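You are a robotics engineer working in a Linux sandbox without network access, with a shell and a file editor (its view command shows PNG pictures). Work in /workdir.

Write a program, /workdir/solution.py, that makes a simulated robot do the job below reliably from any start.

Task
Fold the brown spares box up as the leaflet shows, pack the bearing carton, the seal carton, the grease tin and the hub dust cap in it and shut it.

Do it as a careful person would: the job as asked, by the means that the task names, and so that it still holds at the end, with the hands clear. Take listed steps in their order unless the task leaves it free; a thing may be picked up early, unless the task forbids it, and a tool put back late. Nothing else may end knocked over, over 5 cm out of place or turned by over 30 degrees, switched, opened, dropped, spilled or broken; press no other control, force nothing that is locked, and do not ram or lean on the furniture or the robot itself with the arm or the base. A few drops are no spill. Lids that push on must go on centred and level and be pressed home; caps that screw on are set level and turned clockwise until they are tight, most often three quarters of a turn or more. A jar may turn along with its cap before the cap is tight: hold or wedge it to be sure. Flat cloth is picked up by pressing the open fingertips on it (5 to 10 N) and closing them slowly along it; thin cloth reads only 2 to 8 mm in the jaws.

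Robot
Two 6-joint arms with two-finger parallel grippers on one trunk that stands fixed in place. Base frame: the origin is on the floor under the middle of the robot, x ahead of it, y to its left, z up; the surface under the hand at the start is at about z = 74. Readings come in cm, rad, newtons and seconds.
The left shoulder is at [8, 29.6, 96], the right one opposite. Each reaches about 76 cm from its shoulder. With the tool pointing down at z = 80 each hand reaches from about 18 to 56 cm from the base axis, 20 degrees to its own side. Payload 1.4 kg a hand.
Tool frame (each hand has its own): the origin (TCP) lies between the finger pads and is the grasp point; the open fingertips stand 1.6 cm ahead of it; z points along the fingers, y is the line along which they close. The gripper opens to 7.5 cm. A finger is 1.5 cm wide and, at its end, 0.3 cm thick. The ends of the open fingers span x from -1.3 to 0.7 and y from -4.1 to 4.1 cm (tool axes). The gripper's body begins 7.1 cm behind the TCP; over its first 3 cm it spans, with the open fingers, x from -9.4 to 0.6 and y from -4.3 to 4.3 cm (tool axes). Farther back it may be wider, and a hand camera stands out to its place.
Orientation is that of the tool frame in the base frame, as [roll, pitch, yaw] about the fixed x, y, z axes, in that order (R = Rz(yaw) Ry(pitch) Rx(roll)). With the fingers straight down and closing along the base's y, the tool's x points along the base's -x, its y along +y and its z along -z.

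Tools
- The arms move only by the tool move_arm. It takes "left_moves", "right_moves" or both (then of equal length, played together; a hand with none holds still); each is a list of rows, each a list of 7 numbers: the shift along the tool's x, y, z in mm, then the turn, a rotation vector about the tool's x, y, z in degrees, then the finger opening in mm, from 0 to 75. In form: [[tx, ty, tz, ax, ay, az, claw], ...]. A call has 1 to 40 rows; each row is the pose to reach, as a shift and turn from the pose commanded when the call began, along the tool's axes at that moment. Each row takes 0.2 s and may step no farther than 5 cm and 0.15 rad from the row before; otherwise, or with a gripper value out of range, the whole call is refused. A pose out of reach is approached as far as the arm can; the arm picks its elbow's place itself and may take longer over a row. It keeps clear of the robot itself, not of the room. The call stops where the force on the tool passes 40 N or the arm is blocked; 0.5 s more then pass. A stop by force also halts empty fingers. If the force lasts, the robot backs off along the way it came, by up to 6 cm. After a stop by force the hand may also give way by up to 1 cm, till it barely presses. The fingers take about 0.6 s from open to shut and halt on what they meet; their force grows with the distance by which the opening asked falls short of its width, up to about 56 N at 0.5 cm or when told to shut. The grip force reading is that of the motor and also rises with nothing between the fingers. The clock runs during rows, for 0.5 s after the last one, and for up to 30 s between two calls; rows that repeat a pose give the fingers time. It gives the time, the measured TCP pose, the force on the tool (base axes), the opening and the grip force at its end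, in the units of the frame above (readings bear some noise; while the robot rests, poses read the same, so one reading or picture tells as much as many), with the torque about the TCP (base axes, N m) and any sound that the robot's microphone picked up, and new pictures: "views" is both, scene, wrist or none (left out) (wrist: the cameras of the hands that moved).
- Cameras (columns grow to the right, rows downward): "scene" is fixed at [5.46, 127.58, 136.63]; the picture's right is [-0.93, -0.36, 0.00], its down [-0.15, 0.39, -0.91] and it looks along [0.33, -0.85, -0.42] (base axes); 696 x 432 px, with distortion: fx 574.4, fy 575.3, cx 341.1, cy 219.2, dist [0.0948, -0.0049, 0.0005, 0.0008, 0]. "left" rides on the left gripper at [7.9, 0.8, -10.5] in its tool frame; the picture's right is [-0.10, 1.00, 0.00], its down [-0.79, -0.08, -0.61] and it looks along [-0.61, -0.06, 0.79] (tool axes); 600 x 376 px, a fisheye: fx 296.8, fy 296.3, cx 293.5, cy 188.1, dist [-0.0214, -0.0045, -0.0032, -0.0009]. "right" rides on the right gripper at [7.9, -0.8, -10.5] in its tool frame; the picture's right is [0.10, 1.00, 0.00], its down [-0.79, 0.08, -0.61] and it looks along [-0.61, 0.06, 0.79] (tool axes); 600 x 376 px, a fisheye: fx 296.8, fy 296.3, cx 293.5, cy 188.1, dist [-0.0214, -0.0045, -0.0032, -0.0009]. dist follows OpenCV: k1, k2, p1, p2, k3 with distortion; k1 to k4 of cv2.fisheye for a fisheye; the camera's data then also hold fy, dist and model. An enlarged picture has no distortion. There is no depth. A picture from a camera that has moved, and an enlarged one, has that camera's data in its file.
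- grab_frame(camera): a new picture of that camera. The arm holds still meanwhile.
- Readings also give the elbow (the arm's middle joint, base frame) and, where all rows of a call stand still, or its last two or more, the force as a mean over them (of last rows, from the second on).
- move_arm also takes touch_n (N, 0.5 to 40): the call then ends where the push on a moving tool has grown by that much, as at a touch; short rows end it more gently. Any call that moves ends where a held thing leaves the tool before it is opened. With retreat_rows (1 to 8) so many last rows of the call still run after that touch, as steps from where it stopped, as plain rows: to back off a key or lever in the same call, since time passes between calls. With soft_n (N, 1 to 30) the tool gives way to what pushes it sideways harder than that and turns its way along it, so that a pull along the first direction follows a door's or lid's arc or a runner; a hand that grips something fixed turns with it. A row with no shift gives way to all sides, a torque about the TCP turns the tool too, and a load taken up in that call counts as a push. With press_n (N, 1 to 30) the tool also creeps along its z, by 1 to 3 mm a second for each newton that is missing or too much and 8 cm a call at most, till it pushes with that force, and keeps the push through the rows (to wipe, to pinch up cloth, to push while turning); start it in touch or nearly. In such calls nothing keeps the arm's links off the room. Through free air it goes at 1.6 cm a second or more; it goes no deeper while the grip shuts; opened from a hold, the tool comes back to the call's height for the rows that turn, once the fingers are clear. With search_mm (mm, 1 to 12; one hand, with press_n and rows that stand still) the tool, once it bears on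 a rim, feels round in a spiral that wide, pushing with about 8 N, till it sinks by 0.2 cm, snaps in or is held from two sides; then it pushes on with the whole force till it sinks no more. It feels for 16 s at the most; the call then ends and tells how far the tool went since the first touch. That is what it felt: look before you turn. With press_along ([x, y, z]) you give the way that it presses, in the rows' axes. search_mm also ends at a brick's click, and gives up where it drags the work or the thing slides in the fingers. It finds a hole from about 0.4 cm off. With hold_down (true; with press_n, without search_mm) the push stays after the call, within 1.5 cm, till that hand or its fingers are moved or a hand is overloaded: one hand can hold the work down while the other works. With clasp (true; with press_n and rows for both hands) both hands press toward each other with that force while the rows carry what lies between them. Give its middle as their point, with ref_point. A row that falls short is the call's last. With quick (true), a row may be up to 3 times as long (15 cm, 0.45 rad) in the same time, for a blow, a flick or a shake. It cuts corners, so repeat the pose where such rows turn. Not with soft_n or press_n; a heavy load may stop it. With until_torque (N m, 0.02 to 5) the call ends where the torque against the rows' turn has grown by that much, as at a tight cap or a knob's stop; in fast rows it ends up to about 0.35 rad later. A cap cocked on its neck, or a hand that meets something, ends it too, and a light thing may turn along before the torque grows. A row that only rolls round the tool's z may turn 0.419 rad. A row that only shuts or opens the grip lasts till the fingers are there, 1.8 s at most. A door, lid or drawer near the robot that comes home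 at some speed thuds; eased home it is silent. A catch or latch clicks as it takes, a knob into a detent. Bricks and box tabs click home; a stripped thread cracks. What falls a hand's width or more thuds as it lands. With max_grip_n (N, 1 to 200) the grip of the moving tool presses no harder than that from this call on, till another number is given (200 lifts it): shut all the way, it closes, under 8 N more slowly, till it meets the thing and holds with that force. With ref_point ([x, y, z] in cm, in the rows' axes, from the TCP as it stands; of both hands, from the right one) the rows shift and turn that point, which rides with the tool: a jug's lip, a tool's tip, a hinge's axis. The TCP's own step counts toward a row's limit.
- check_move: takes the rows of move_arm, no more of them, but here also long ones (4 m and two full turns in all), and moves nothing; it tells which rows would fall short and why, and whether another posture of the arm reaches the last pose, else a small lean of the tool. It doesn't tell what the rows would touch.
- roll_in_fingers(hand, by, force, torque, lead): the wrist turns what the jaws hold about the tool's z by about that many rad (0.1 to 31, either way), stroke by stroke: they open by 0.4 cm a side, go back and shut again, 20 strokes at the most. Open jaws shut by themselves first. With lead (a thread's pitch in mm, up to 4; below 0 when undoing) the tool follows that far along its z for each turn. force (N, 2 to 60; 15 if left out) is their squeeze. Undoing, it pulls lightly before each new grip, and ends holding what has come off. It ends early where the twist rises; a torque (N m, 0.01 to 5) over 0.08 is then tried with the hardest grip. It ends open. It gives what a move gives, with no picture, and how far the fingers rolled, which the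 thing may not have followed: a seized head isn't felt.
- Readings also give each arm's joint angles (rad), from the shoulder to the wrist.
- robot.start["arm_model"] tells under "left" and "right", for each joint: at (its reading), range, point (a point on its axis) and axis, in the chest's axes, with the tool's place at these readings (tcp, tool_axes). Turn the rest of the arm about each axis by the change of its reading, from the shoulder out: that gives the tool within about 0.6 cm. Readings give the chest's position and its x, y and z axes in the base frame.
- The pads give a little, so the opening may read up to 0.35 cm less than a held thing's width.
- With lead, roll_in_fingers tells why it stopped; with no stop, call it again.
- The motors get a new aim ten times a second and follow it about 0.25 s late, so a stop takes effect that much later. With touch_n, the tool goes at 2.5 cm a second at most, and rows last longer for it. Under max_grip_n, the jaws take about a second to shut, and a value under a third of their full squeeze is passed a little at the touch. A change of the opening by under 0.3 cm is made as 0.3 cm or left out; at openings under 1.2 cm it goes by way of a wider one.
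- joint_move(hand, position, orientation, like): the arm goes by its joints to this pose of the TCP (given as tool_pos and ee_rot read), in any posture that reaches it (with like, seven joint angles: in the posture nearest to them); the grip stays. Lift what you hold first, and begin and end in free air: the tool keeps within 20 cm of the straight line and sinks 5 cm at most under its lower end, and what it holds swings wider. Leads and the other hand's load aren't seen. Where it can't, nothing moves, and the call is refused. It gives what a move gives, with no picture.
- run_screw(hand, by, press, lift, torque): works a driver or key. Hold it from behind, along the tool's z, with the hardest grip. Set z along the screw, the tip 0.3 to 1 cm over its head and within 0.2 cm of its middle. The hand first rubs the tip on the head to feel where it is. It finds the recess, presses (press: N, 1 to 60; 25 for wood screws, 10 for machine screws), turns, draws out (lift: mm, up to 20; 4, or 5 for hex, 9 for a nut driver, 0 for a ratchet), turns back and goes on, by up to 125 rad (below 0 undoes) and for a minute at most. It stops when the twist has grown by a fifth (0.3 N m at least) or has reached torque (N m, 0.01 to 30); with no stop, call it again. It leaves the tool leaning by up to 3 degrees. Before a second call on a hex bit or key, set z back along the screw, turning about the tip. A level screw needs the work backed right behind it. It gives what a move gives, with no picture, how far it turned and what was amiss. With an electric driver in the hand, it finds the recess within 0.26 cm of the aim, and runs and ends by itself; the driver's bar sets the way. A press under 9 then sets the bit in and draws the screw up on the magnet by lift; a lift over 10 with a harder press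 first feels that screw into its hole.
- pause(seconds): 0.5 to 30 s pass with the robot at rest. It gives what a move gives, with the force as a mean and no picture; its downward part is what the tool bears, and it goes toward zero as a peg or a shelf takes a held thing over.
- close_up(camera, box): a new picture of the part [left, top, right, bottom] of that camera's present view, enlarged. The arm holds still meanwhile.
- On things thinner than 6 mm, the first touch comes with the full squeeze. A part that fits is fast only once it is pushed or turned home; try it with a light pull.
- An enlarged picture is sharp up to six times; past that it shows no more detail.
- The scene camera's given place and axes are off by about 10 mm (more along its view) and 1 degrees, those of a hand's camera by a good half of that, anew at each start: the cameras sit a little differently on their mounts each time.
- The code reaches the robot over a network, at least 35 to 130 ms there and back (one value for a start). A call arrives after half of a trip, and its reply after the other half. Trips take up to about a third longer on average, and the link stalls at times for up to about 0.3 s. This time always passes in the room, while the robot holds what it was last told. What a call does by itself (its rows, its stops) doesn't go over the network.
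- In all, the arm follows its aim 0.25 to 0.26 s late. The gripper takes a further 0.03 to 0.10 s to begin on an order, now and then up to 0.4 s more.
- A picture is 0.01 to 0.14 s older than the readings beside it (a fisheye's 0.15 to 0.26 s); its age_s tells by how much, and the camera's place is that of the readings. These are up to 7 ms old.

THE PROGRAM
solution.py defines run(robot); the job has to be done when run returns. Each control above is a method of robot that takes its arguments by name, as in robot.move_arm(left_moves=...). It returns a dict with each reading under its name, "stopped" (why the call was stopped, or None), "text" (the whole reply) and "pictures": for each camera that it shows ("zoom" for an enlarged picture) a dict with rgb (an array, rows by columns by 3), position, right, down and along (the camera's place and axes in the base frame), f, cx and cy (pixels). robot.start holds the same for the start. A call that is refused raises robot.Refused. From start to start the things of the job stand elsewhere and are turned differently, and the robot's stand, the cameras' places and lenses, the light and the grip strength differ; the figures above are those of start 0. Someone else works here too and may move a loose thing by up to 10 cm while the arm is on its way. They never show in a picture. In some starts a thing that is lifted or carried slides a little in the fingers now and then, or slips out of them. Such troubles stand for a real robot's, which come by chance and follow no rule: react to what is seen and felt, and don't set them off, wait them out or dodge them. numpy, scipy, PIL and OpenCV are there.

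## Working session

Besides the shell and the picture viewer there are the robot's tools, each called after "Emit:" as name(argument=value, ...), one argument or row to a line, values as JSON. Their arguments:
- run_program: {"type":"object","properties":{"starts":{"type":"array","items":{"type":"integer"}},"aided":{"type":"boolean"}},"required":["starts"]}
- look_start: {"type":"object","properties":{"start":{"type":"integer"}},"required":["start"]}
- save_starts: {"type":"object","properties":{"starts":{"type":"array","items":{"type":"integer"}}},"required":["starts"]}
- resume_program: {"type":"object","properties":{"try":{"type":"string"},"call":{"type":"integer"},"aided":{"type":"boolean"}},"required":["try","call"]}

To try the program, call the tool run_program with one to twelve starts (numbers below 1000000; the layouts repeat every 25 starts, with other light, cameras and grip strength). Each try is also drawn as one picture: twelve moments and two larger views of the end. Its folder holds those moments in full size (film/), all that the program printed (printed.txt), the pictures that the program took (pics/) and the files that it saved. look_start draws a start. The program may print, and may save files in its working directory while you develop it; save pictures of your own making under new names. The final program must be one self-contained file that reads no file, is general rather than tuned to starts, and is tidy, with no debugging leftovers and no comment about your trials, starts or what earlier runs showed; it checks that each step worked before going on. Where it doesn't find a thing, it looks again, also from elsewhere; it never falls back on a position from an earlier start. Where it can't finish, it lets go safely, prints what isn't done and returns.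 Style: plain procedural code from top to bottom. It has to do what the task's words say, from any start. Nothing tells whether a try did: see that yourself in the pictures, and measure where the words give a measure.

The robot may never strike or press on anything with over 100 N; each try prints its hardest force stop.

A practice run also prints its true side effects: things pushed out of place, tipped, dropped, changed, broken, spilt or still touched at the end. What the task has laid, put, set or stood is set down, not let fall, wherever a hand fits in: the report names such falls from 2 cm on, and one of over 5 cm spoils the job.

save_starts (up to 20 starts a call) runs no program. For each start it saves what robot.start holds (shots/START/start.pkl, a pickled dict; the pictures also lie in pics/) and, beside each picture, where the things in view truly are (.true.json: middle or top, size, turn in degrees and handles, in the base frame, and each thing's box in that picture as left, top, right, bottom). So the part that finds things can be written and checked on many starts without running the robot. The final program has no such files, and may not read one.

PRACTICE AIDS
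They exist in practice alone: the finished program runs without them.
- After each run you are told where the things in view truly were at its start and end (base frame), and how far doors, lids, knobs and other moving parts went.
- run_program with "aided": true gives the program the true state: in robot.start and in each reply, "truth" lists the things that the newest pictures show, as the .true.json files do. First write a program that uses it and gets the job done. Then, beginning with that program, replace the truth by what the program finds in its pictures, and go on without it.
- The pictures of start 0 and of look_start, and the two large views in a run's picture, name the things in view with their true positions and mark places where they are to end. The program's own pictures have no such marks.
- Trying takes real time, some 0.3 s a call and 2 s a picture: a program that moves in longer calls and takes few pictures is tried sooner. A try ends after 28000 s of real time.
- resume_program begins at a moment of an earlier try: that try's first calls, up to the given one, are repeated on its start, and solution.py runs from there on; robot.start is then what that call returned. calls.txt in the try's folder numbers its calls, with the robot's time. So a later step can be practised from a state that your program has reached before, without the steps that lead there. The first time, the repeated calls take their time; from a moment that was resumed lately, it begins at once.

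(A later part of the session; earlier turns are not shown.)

```bash
cd /workdir && wc -l src/*.py && ls
```

```text
  430 src/a_arm.py
  351 src/b_see.py
  227 src/c_find.py
  436 src/d_fold.py
  284 src/e_run.py
 1728 total
__pycache__
dev
pics
runs
shots
solution.py
src
start0
```

```bash
cd /workdir && cat src/a_arm.py
```

```text
"""Fold the brown spares box as its leaflet shows, pack the four parts and shut it.

Lengths are in cm. The box frame has its origin on the table under the middle of the floor panel,
y toward the lid and x toward the side wall that is nearer to the robot. It is left-handed when the
lid lies to the robot's left, so that both cases are the same with the hands swapped.
"""
import re
from itertools import product

import cv2
import numpy as np
from scipy.ndimage import gaussian_filter, map_coordinates, median_filter
from scipy.optimize import least_squares
from scipy.spatial import cKDTree
from scipy.spatial.distance import cdist
from scipy.spatial.transform import Rotation

TABLE, BODY_FRONT, BODY_TOP, FAR_LIMIT = 74.0, 15.5, 89.5, 70.0
HANDS = ("left", "right")
SIDE = {"left": 1, "right": -1}
OTHER = {"left": "right", "right": "left"}
STATE = {}
ARM = {}


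class Failed(Exception):
    """A step could not be done."""


# ---------------------------------------------------------------- geometry

def turn(vector):
    return cv2.Rodrigues(np.asarray(vector, float))[0]


def turn_vector(matrix):
    return Rotation.from_matrix(matrix).as_rotvec()


def about(axis, degrees):
    return turn(unit(axis) * np.radians(degrees))


def unit(vector):
    return np.asarray(vector, float) / np.linalg.norm(vector)


def pose(position, rotation=np.eye(3)):
    matrix = np.eye(4)
    matrix[:3, :3], matrix[:3, 3] = rotation, position
    return matrix


def nudge(six):
    return pose(six[:3], turn(six[3:]))


def inverse(matrix):
    return pose(-matrix[:3, :3].T @ matrix[:3, 3], matrix[:3, :3].T)


def carry(matrix, points):
    return np.asarray(points, float) @ matrix[:3, :3].T + matrix[:3, 3]


def blend(a, b, share):
    return pose(a[:3, 3] + share * (b[:3, 3] - a[:3, 3]),
                a[:3, :3] @ turn(share * turn_vector(a[:3, :3].T @ b[:3, :3])))


def raised(tool, height):
    return pose(height * Z) @ tool


def backed(tool, distance):
    return tool @ pose(-distance * Z)


def gap(a, b):
    """Distance and angle (rad) between two poses."""
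    return np.linalg.norm(a[:3, 3] - b[:3, 3]), np.linalg.norm(turn_vector(a[:3, :3].T @ b[:3, :3]))


def on_table(x, y, yaw):
    return pose([x, y, TABLE], about(Z, yaw))


def wrap(degrees):
    return (degrees + 180) % 360 - 180


X, Y, Z = np.eye(3)
DOWN = np.diag([-1.0, 1.0, -1.0])

# ---------------------------------------------------------------- arm model

JOINT_RANGE = np.array([[-2.58, 3.01], [-1.53, 2.05], [0.45, 3.05], [-1.535, 1.535], [0.04, 3.1], [-2.059, 2.059]])
STIFFNESS = np.array([80.0, 80.0, 80.0, 10.0, 10.0, 10.0])
# Expected size of each error of an arm: foot (6), joint zeros (6), hand on the wrist (6), play (6), sag (6).
ERROR_SIZE = np.r_[[0.5] * 3, [0.012] * 3, [0.012] * 6, [1.2] * 3, [0.06] * 3, [0.002] * 6,
                   0.0, 0.002, 0.002, 0.012, 0.012, 0.0] + 1e-6
# Balls (x, y, z, radius) that hold the hand behind its fingers, in the tool frame.
HAND_BALLS = np.array([(x, y, -7.8, 1.3) for x in (-0.8, -4.4, -8) for y in (-4, -1.4, 1.4, 4)] +
                      [(-4.4, 0, -10, 3), (-4.4, 0, -13.3, 3), (-4.4, 0, -16.6, 3.8), (1.5, 0, -11, 1.8), (4.8, 0, -11.2, 1.6),
                       (8.3, 0, -11.5, 1.8)])


def joint_lines(hand):
    """A point on each joint's axis, the axis and the joint's reading with the upper arm upright and the tool down."""
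    s = SIDE[hand]
    return [((6, 30 * s, 92), -s * Z, 0), ((8, 30 * s, 96), Y, 0), ((8, 30 * s, 122.4), Y, np.pi / 2),
            ((32.5, 30 * s, 128.4), Y, np.pi / 2), ((32.5, 30 * s, 121), s * X, np.pi / 2), ((32.5, 30 * s, 117.5), s * Z, 0)]


def chain(hand, q):
    """Tool pose and joint axes (point, direction) of the ideal arm."""
    link, axes = np.eye(4), []
    for (point, axis, zero), angle in zip(joint_lines(hand), q):
        axes.append((carry(link, point), link[:3, :3] @ axis))
        rotation = turn(axis * (angle - zero))
        link = link @ pose(point - rotation @ point, rotation)
    return link @ pose([28.1, 30 * SIDE[hand], 104.37], DOWN), axes


def joint_angles(hand, tool):
    """Joint angles of the ideal arm for a tool pose; the elbow is stretched where it is too far."""
    s = SIDE[hand]
    wrist = carry(tool, [-4.4, 0, -16.63]) - [6, 30 * s, 96]
    heading = np.arctan2(wrist[1], wrist[0])
    back = turn(-heading * Z)
    wrist, x, z = back @ wrist, back @ tool[:3, 0], back @ tool[:3, 2]
    link = unit([z[0], 0, z[2]])
    reach = wrist - 7.4 * link - 2 * X
    upper, fore = 26.4, np.hypot(24.5, 6)
    bend = np.arccos(np.clip((reach[0] ** 2 + reach[2] ** 2 - upper ** 2 - fore ** 2) / (2 * upper * fore), -1, 1))
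    q2 = np.arctan2(reach[0], reach[2]) - np.arctan2(fore * np.sin(bend), upper + fore * np.cos(bend))
    q3 = bend + np.arctan2(6, 24.5)
    q4 = np.arctan2(link[0], link[2]) % (2 * np.pi) - q2 - q3
    x0 = np.array([link[2], 0, -link[0]])
    return np.array([-s * heading, q2, q3, q4, np.pi / 2 + s * np.arcsin(z[1]),
                     -s * np.arctan2(x @ np.cross(z, x0), x @ x0)])


def slack(q):
    """How far the joints are from their ends (rad)."""
    return min(np.min(q - JOINT_RANGE[:, 0]), np.min(JOINT_RANGE[:, 1] - q))


def bearing(hand, point):
    return np.degrees(np.arctan2(point[1] - 30 * SIDE[hand], point[0] - 6))


def span(hand, point):
    return np.hypot(point[0] - 6, point[1] - 30 * SIDE[hand])


def gravity_load(tool, axes):
    wrist = carry(tool, [-4.4, 0, -16.63])
    masses = [((axes[1][0] + axes[2][0]) / 2, 1.4, 2), ((axes[2][0] + axes[3][0]) / 2, 1.0, 3),
              ((axes[3][0] + wrist) / 2, 0.45, 4), (wrist + 5 * tool[:3, 2], 1.0, 6)]
    return np.array([sum(0.0981 * mass * ((at[0] - point[0]) * axis[1] - (at[1] - point[1]) * axis[0])
                         for at, mass, link in masses if link > j) for j, (point, axis) in enumerate(axes)])


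def leverage(hand, q, point):
    """Joint torques (N m) for each newton along the base axes at a point of the tool."""
    tool, axes = chain(hand, q)
    return np.array([np.cross(axis, carry(tool, point) - at) for at, axis in axes]) / 100


def true_tool(hand, q, lean, errors=None):
    """Where the tool really is at joint readings q, the joints having last moved the way of lean."""
    e = ARM[hand]["errors"] if errors is None else errors
    foot, wrist = pose([6, 30 * SIDE[hand], 92]), pose([-4.4, 0, -12])
    bent = q + e[6:12] + (e[18:24] - 0.002) * lean + e[24:30] * gravity_load(*chain(hand, q))
    return foot @ nudge(e[:6]) @ inverse(foot) @ chain(hand, bent)[0] @ wrist @ nudge(e[12:18]) @ inverse(wrist)


def solve(hand, target):
    """Joint readings at which the real tool is at the target."""
    ideal = target @ ARM[hand]["warp"]
    for _ in range(3):
        q = joint_angles(hand, ideal)
        ARM[hand]["warp"] = inverse(true_tool(hand, q, 0)) @ chain(hand, q)[0]
        ideal = target @ ARM[hand]["warp"]
    return joint_angles(hand, ideal)


def read_tool(hand):
    reading = STATE["reading"]
    return pose(reading[hand + "_tool_pos"], Rotation.from_euler("xyz", reading[hand + "_ee_rot"]).as_matrix())


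def read_joints(hand):
    return joint_angles(hand, read_tool(hand))


def read_lean(hand):
    return np.tanh((joint_angles(hand, ARM[hand]["command"]) - read_joints(hand)) / 0.006)


def tool_now(hand):
    return true_tool(hand, read_joints(hand), read_lean(hand))


def opening(hand):
    return STATE["reading"][hand + "_opening"]


# ---------------------------------------------------------------- motion

def call(name, **arguments):
    try:
        reply = getattr(STATE["robot"], name)(**arguments)
    except STATE["robot"].Refused as refusal:
        raise Failed(f"{name} was refused: {refusal}")
    if "time_s" in reply:
        STATE["reading"] = reply
    STATE["clicks"] += sum(line.count("click") for line in re.findall(r"heard:.*", reply["text"]))
    return reply


def start_arms(robot):
    STATE.update(robot=robot, reading=robot.start, clicks=0)
    for hand in HANDS:
        ARM[hand] = dict(errors=np.zeros(30), warp=np.eye(4), command=read_tool(hand), aim=read_tool(hand),
                         q=read_joints(hand), lean=np.zeros(6), grip=10 * min(opening(hand), 7.5),
                         push=np.zeros(3), touch=1.6 * Z, load=np.zeros((0, 4)),
                         friction=np.array([0.005, 0.016, 0.012, 0.011, 0.009, 0.009]), lost=False, stops=0)


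def play(tracks, may_stop=False, **options):
    """Run joint tracks {hand: [(q, grip, push), ...]}, one row per entry, leading each joint by its friction and load."""
    length = max(len(track) for track in tracks.values())
    rows = {}
    for hand, track in tracks.items():
        arm, rows[hand] = ARM[hand], []
        for q, grip, push in track + track[-1:] * (length - len(track)):
            arm["lean"] = np.clip(arm["lean"] + (q - arm["q"]) / 0.002, -1, 1)
            arm["q"], arm["grip"], arm["push"] = q, grip, push
            led = q + (arm["friction"] + 0.002 - arm["errors"][18:24]) * arm["lean"]
            led = led + leverage(hand, q, arm["touch"]) @ push / STIFFNESS
            rows[hand].append((chain(hand, np.clip(led, *JOINT_RANGE.T))[0], grip))
    done = 0
    while done < length:
        steps, reached, at = {hand: [] for hand in rows}, [], {hand: ARM[hand]["command"] for hand in rows}
        for i in range(done, length):
            parts = int(max(max(np.divide(gap(at[hand], rows[hand][i][0]), (4.8, 0.145))) for hand in rows)) + 1
            reached += [i] * (parts - 1) + [i + 1]
            for hand in rows:
                goal, grip = rows[hand][i]
                steps[hand] += [(blend(at[hand], goal, (k + 1) / parts), grip) for k in range(parts)]
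                at[hand] = goal
        moves = {}
        for hand in steps:
            shifts = [(inverse(ARM[hand]["command"]) @ goal, grip) for goal, grip in steps[hand][:40]]
            moves[hand + "_moves"] = [[*map(float, 10 * shift[:3, 3]), *map(float, np.degrees(turn_vector(shift[:3, :3]))),
                                       float(grip)] for shift, grip in shifts]
            ARM[hand]["command"] = steps[hand][:40][-1][0]
        reply = call("move_arm", views="none", **moves, **options)
        done, stop = reached[:40][-1], reply["stopped"] or ""
        if stop or "out of reach" in reply["text"]:
            print("cut short:", stop or reply["text"][:300])  # dev
            for hand in steps:
                ARM[hand].update(command=read_tool(hand), lost=True)
            row = re.search(r"row (\d+)", stop)
            if "held thing left" in stop and row:
                done = reached[min(int(row[1]), len(reached)) - 1]
                continue
            for hand in steps:
                ARM[hand]["stops"] += np.linalg.norm(ARM[hand]["push"]) > 20 and "force" in stop
                ARM[hand].update(aim=tool_now(hand), q=read_joints(hand), push=np.zeros(3))
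            if may_stop:
                return
            raise Failed("a move was cut short: " + (stop or "out of reach"))


def find_command(hand):
    """After a stop the commanded pose is known only roughly: set it anew, in free air."""
    if ARM[hand]["lost"]:
        command = ARM[hand]["command"]
        call("joint_move", hand=hand, position=command[:3, 3].tolist(),
             orientation=Rotation.from_matrix(command[:3, :3]).as_euler("xyz").tolist())
        ARM[hand]["lost"] = False


def go(paths, speed=8.0, rest=0, **options):
    """Follow straight lines through {hand: [pose or (pose, grip, push), ...]} at speed cm/s, the hands in step."""
    tracks = {hand: [] for hand in paths}
    now = {hand: (ARM[hand]["aim"], ARM[hand]["grip"], ARM[hand]["push"]) for hand in paths}
    for i in range(max(map(len, paths.values()))):
        goals = {}
        for hand, path in paths.items():
            goal = path[min(i, len(path) - 1)]
            goal = goal if isinstance(goal, tuple) else (goal,)
            goals[hand] = goal + now[hand][len(goal):]
        lengths = [max(*np.multiply(gap(now[hand][0], goal), (1, 14)), abs(grip - now[hand][1]) / 20,
                       np.linalg.norm(push - now[hand][2]) / 8) for hand, (goal, grip, push) in goals.items()]
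        count = max(1, int(np.ceil(max(lengths) / (0.2 * speed) - 1e-6)))
        for hand, (goal, grip, push) in goals.items():
            for share in np.arange(1, count + 1) / count:
                q = solve(hand, blend(now[hand][0], goal, share))
                if slack(q) < -0.12:
                    raise Failed(f"the {hand} hand is at the end of its reach")
                tracks[hand].append((q, now[hand][1] + share * (grip - now[hand][1]), now[hand][2] + share * (push - now[hand][2])))
        now = goals
    for hand in paths:
        ARM[hand]["aim"] = now[hand][0]
    play({hand: track + track[-1:] * rest for hand, track in tracks.items()}, **options)


def finger_balls(width):
    """Balls (x, y, z, radius) that hold the fingers at an opening, in the tool frame."""
    one = np.array([(0, 0.3, 0.9, 0.8), (-0.3, 0.5, -1.2, 1), (-2.3, 0.4, -0.9, 0.8), (-0.5, 0.9, -3.5, 1.3),
                    (-4.4, 0.5, -2.9, 1.1), (-0.8, 1.1, -5.7, 1.5), (-4.4, 1.1, -5.5, 1.6), (-8, 1, -5.2, 1.5)])
    one[:, 1] += width / 2
    return np.vstack([one, one * [1, -1, 1, 1]])


def arm_balls(hand, track, width):
    """Centres (for each row of joint angles) and radii of balls that hold the arm and what it carries."""
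    track = np.atleast_2d(track)
    link, links = np.eye(4), []
    for (point, axis, zero), angles in zip(joint_lines(hand), track.T):
        step = np.tile(np.eye(4), (len(track), 1, 1))
        step[:, :3, :3] = Rotation.from_rotvec(np.outer(angles - zero, axis)).as_matrix()
        step[:, :3, 3] = point - step[:, :3, :3] @ point
        link = link @ step
        links.append(link)
    s = SIDE[hand]
    hand_balls = np.vstack([finger_balls(width), HAND_BALLS, ARM[hand]["load"]])
    tool = pose([28.1, 30 * s, 104.37], DOWN) @ inverse(ARM[hand]["warp"])
    parts = [(1, [(8, 30 * s, z, 4.8) for z in (109, 116, 122.4)]),
             (2, [(8 + 24.5 * share, 30 * s, 122.4 + 6 * share, 4) for share in np.linspace(0.2, 1, 6)]),
             (3, [(32.5, 30 * s, 124.5, 3.4), (35.5, 30 * s, 121, 4), (38.5, 30 * s, 121, 4)]),
             (5, np.c_[carry(tool, hand_balls[:, :3]), hand_balls[:, 3]])]
    centres = [np.einsum("nij,mj->nmi", links[i][:, :3], np.c_[np.array(balls)[:, :3], np.ones(len(balls))]) for i, balls in parts]
    return np.concatenate(centres, 1), np.concatenate([np.array(balls)[:, 3] for _, balls in parts])


def clearance(hand, track, width, things):
    """For each row of joint angles: the least distance to the things, the table, the robot's body and the other arm."""
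    centres, radii = arm_balls(hand, track, width)
    others, other_radii = arm_balls(OTHER[hand], ARM[OTHER[hand]]["q"], ARM[OTHER[hand]]["grip"] / 10)
    arms = cdist(centres.reshape(-1, 3), others[0]) - other_radii
    body = np.hypot(np.maximum(centres[..., 0] - BODY_FRONT, 0), np.maximum(centres[..., 2] - BODY_TOP, 0))
    near = [things.query(centres, distance_upper_bound=9)[0] - 0.3, centres[..., 2] - TABLE + 1, body - 1,
            FAR_LIMIT - centres[..., 0], arms.min(1).reshape(body.shape) - 1.5]
    return np.min(np.min(near, 0) - radii, 1)


def joint_track(stops, step):
    stops = np.array(stops)
    return np.vstack([np.linspace(a, b, int(np.abs(b - a).max() / step) + 1, endpoint=False)
                      for a, b in zip(stops, stops[1:])] + [stops[-1]])


def route(hand, goal, width):
    """Joint angles to pass on the way to a pose, the shortest found that keeps clear of everything."""
    things, random = cKDTree(obstacles()), np.random.default_rng(0)
    begin, end = ARM[hand]["q"], solve(hand, goal)
    width = max(width, ARM[hand]["grip"] / 10)
    first, last = clearance(hand, [begin, end], width, things)

    def above(q, height):
        return joint_angles(hand, raised(chain(hand, q)[0], height))

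    def spare(stops):
        track = joint_track(stops, 0.04)
        travel = 0.04 * np.arange(len(track))
        wanted = np.minimum(2.0, np.minimum(first + 5 * travel, last + 5 * travel[::-1]) - 0.3)
        return np.min(clearance(hand, track, width, things) - wanted)

    ways = [[begin, end]]
    for up, down in product((0, 5, 12, 20), repeat=2):
        ways.append([begin, above(begin, up), above(end, down), end])
    for _ in range(400):
        up, down = random.choice((0, 5, 12), 2)
        middle = begin + random.uniform(0.2, 0.8) * (end - begin) + random.normal(0, (0.4, 0.3, 0.3, 0.4, 0.4, 0.6))
        ways.append([begin, above(begin, up), middle, above(end, down), end])
    ways = [way for way in ways if all(slack(q) > 0.02 for q in way[1:-1])]
    ways.sort(key=lambda way: np.linalg.norm(np.diff(way, axis=0) * (3, 3, 2, 1, 1, 0.5), axis=1).sum())
    best = (-99, None)
    for way in ways:
        best = max(best, (spare(way), way), key=lambda entry: entry[0])
        if best[0] >= 0:
            break
    if best[0] < 0: print(f"  route {hand} spare {best[0]:.1f} ends {first:.1f} {last:.1f}")  # dev
    if best[0] < -1.7:
        raise Failed(f"the {hand} arm found no free way")
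    return best[1]


def swing(hand, goal, grip=None, rest=1):
    """Move freely to a pose, by the joints and round everything in the way."""
    find_command(hand)
    grip = ARM[hand]["grip"] if grip is None else grip
    track = joint_track(route(hand, goal, grip / 10), 0.09)
    ends = [track[-1] + share * (track[-2] - track[-1]) for share in (0.4, 0.1)] + [track[-1]] * (1 + rest)
    ARM[hand]["aim"] = goal
    play({hand: [(q, grip, np.zeros(3)) for q in [*track[1:-1], *ends]]})


def hand_pose(hand, tip, lean_out=0.0, lean_side=0.0, roll=0.0):
    """Fingertips at a point, turned in degrees from pointing down with the camera toward the shoulder."""
    rotation = about(Z, bearing(hand, tip)) @ about(Y, -lean_out) @ about(X, lean_side) @ about(Z, roll) @ DOWN
    return backed(pose(tip, rotation), 1.6)


def rest_pose(hand):
    return hand_pose(hand, [28, 38 * SIDE[hand], 98])


def to_rest(hand):
    if gap(ARM[hand]["aim"], rest_pose(hand))[0] > 2:
        swing(hand, rest_pose(hand), rest=0)


def back_off():
    """Stop pressing, loosen the grips and lift the hands clear of the work."""
    for hand in HANDS:
        ARM[hand].update(touch=1.6 * Z, load=np.zeros((0, 4)))
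        tool = tool_now(hand)
        if tool[2, 3] < TABLE + 22:
            grip = min(10 * opening(hand) + 15, 75)
            for path in ([(tool, grip, 0 * Z), tool, backed(tool, 4)], [raised(backed(tool, 4), 5)]):
                try:
                    go({hand: path}, speed=6)
                except Failed as failure:
                    print(failure)
```

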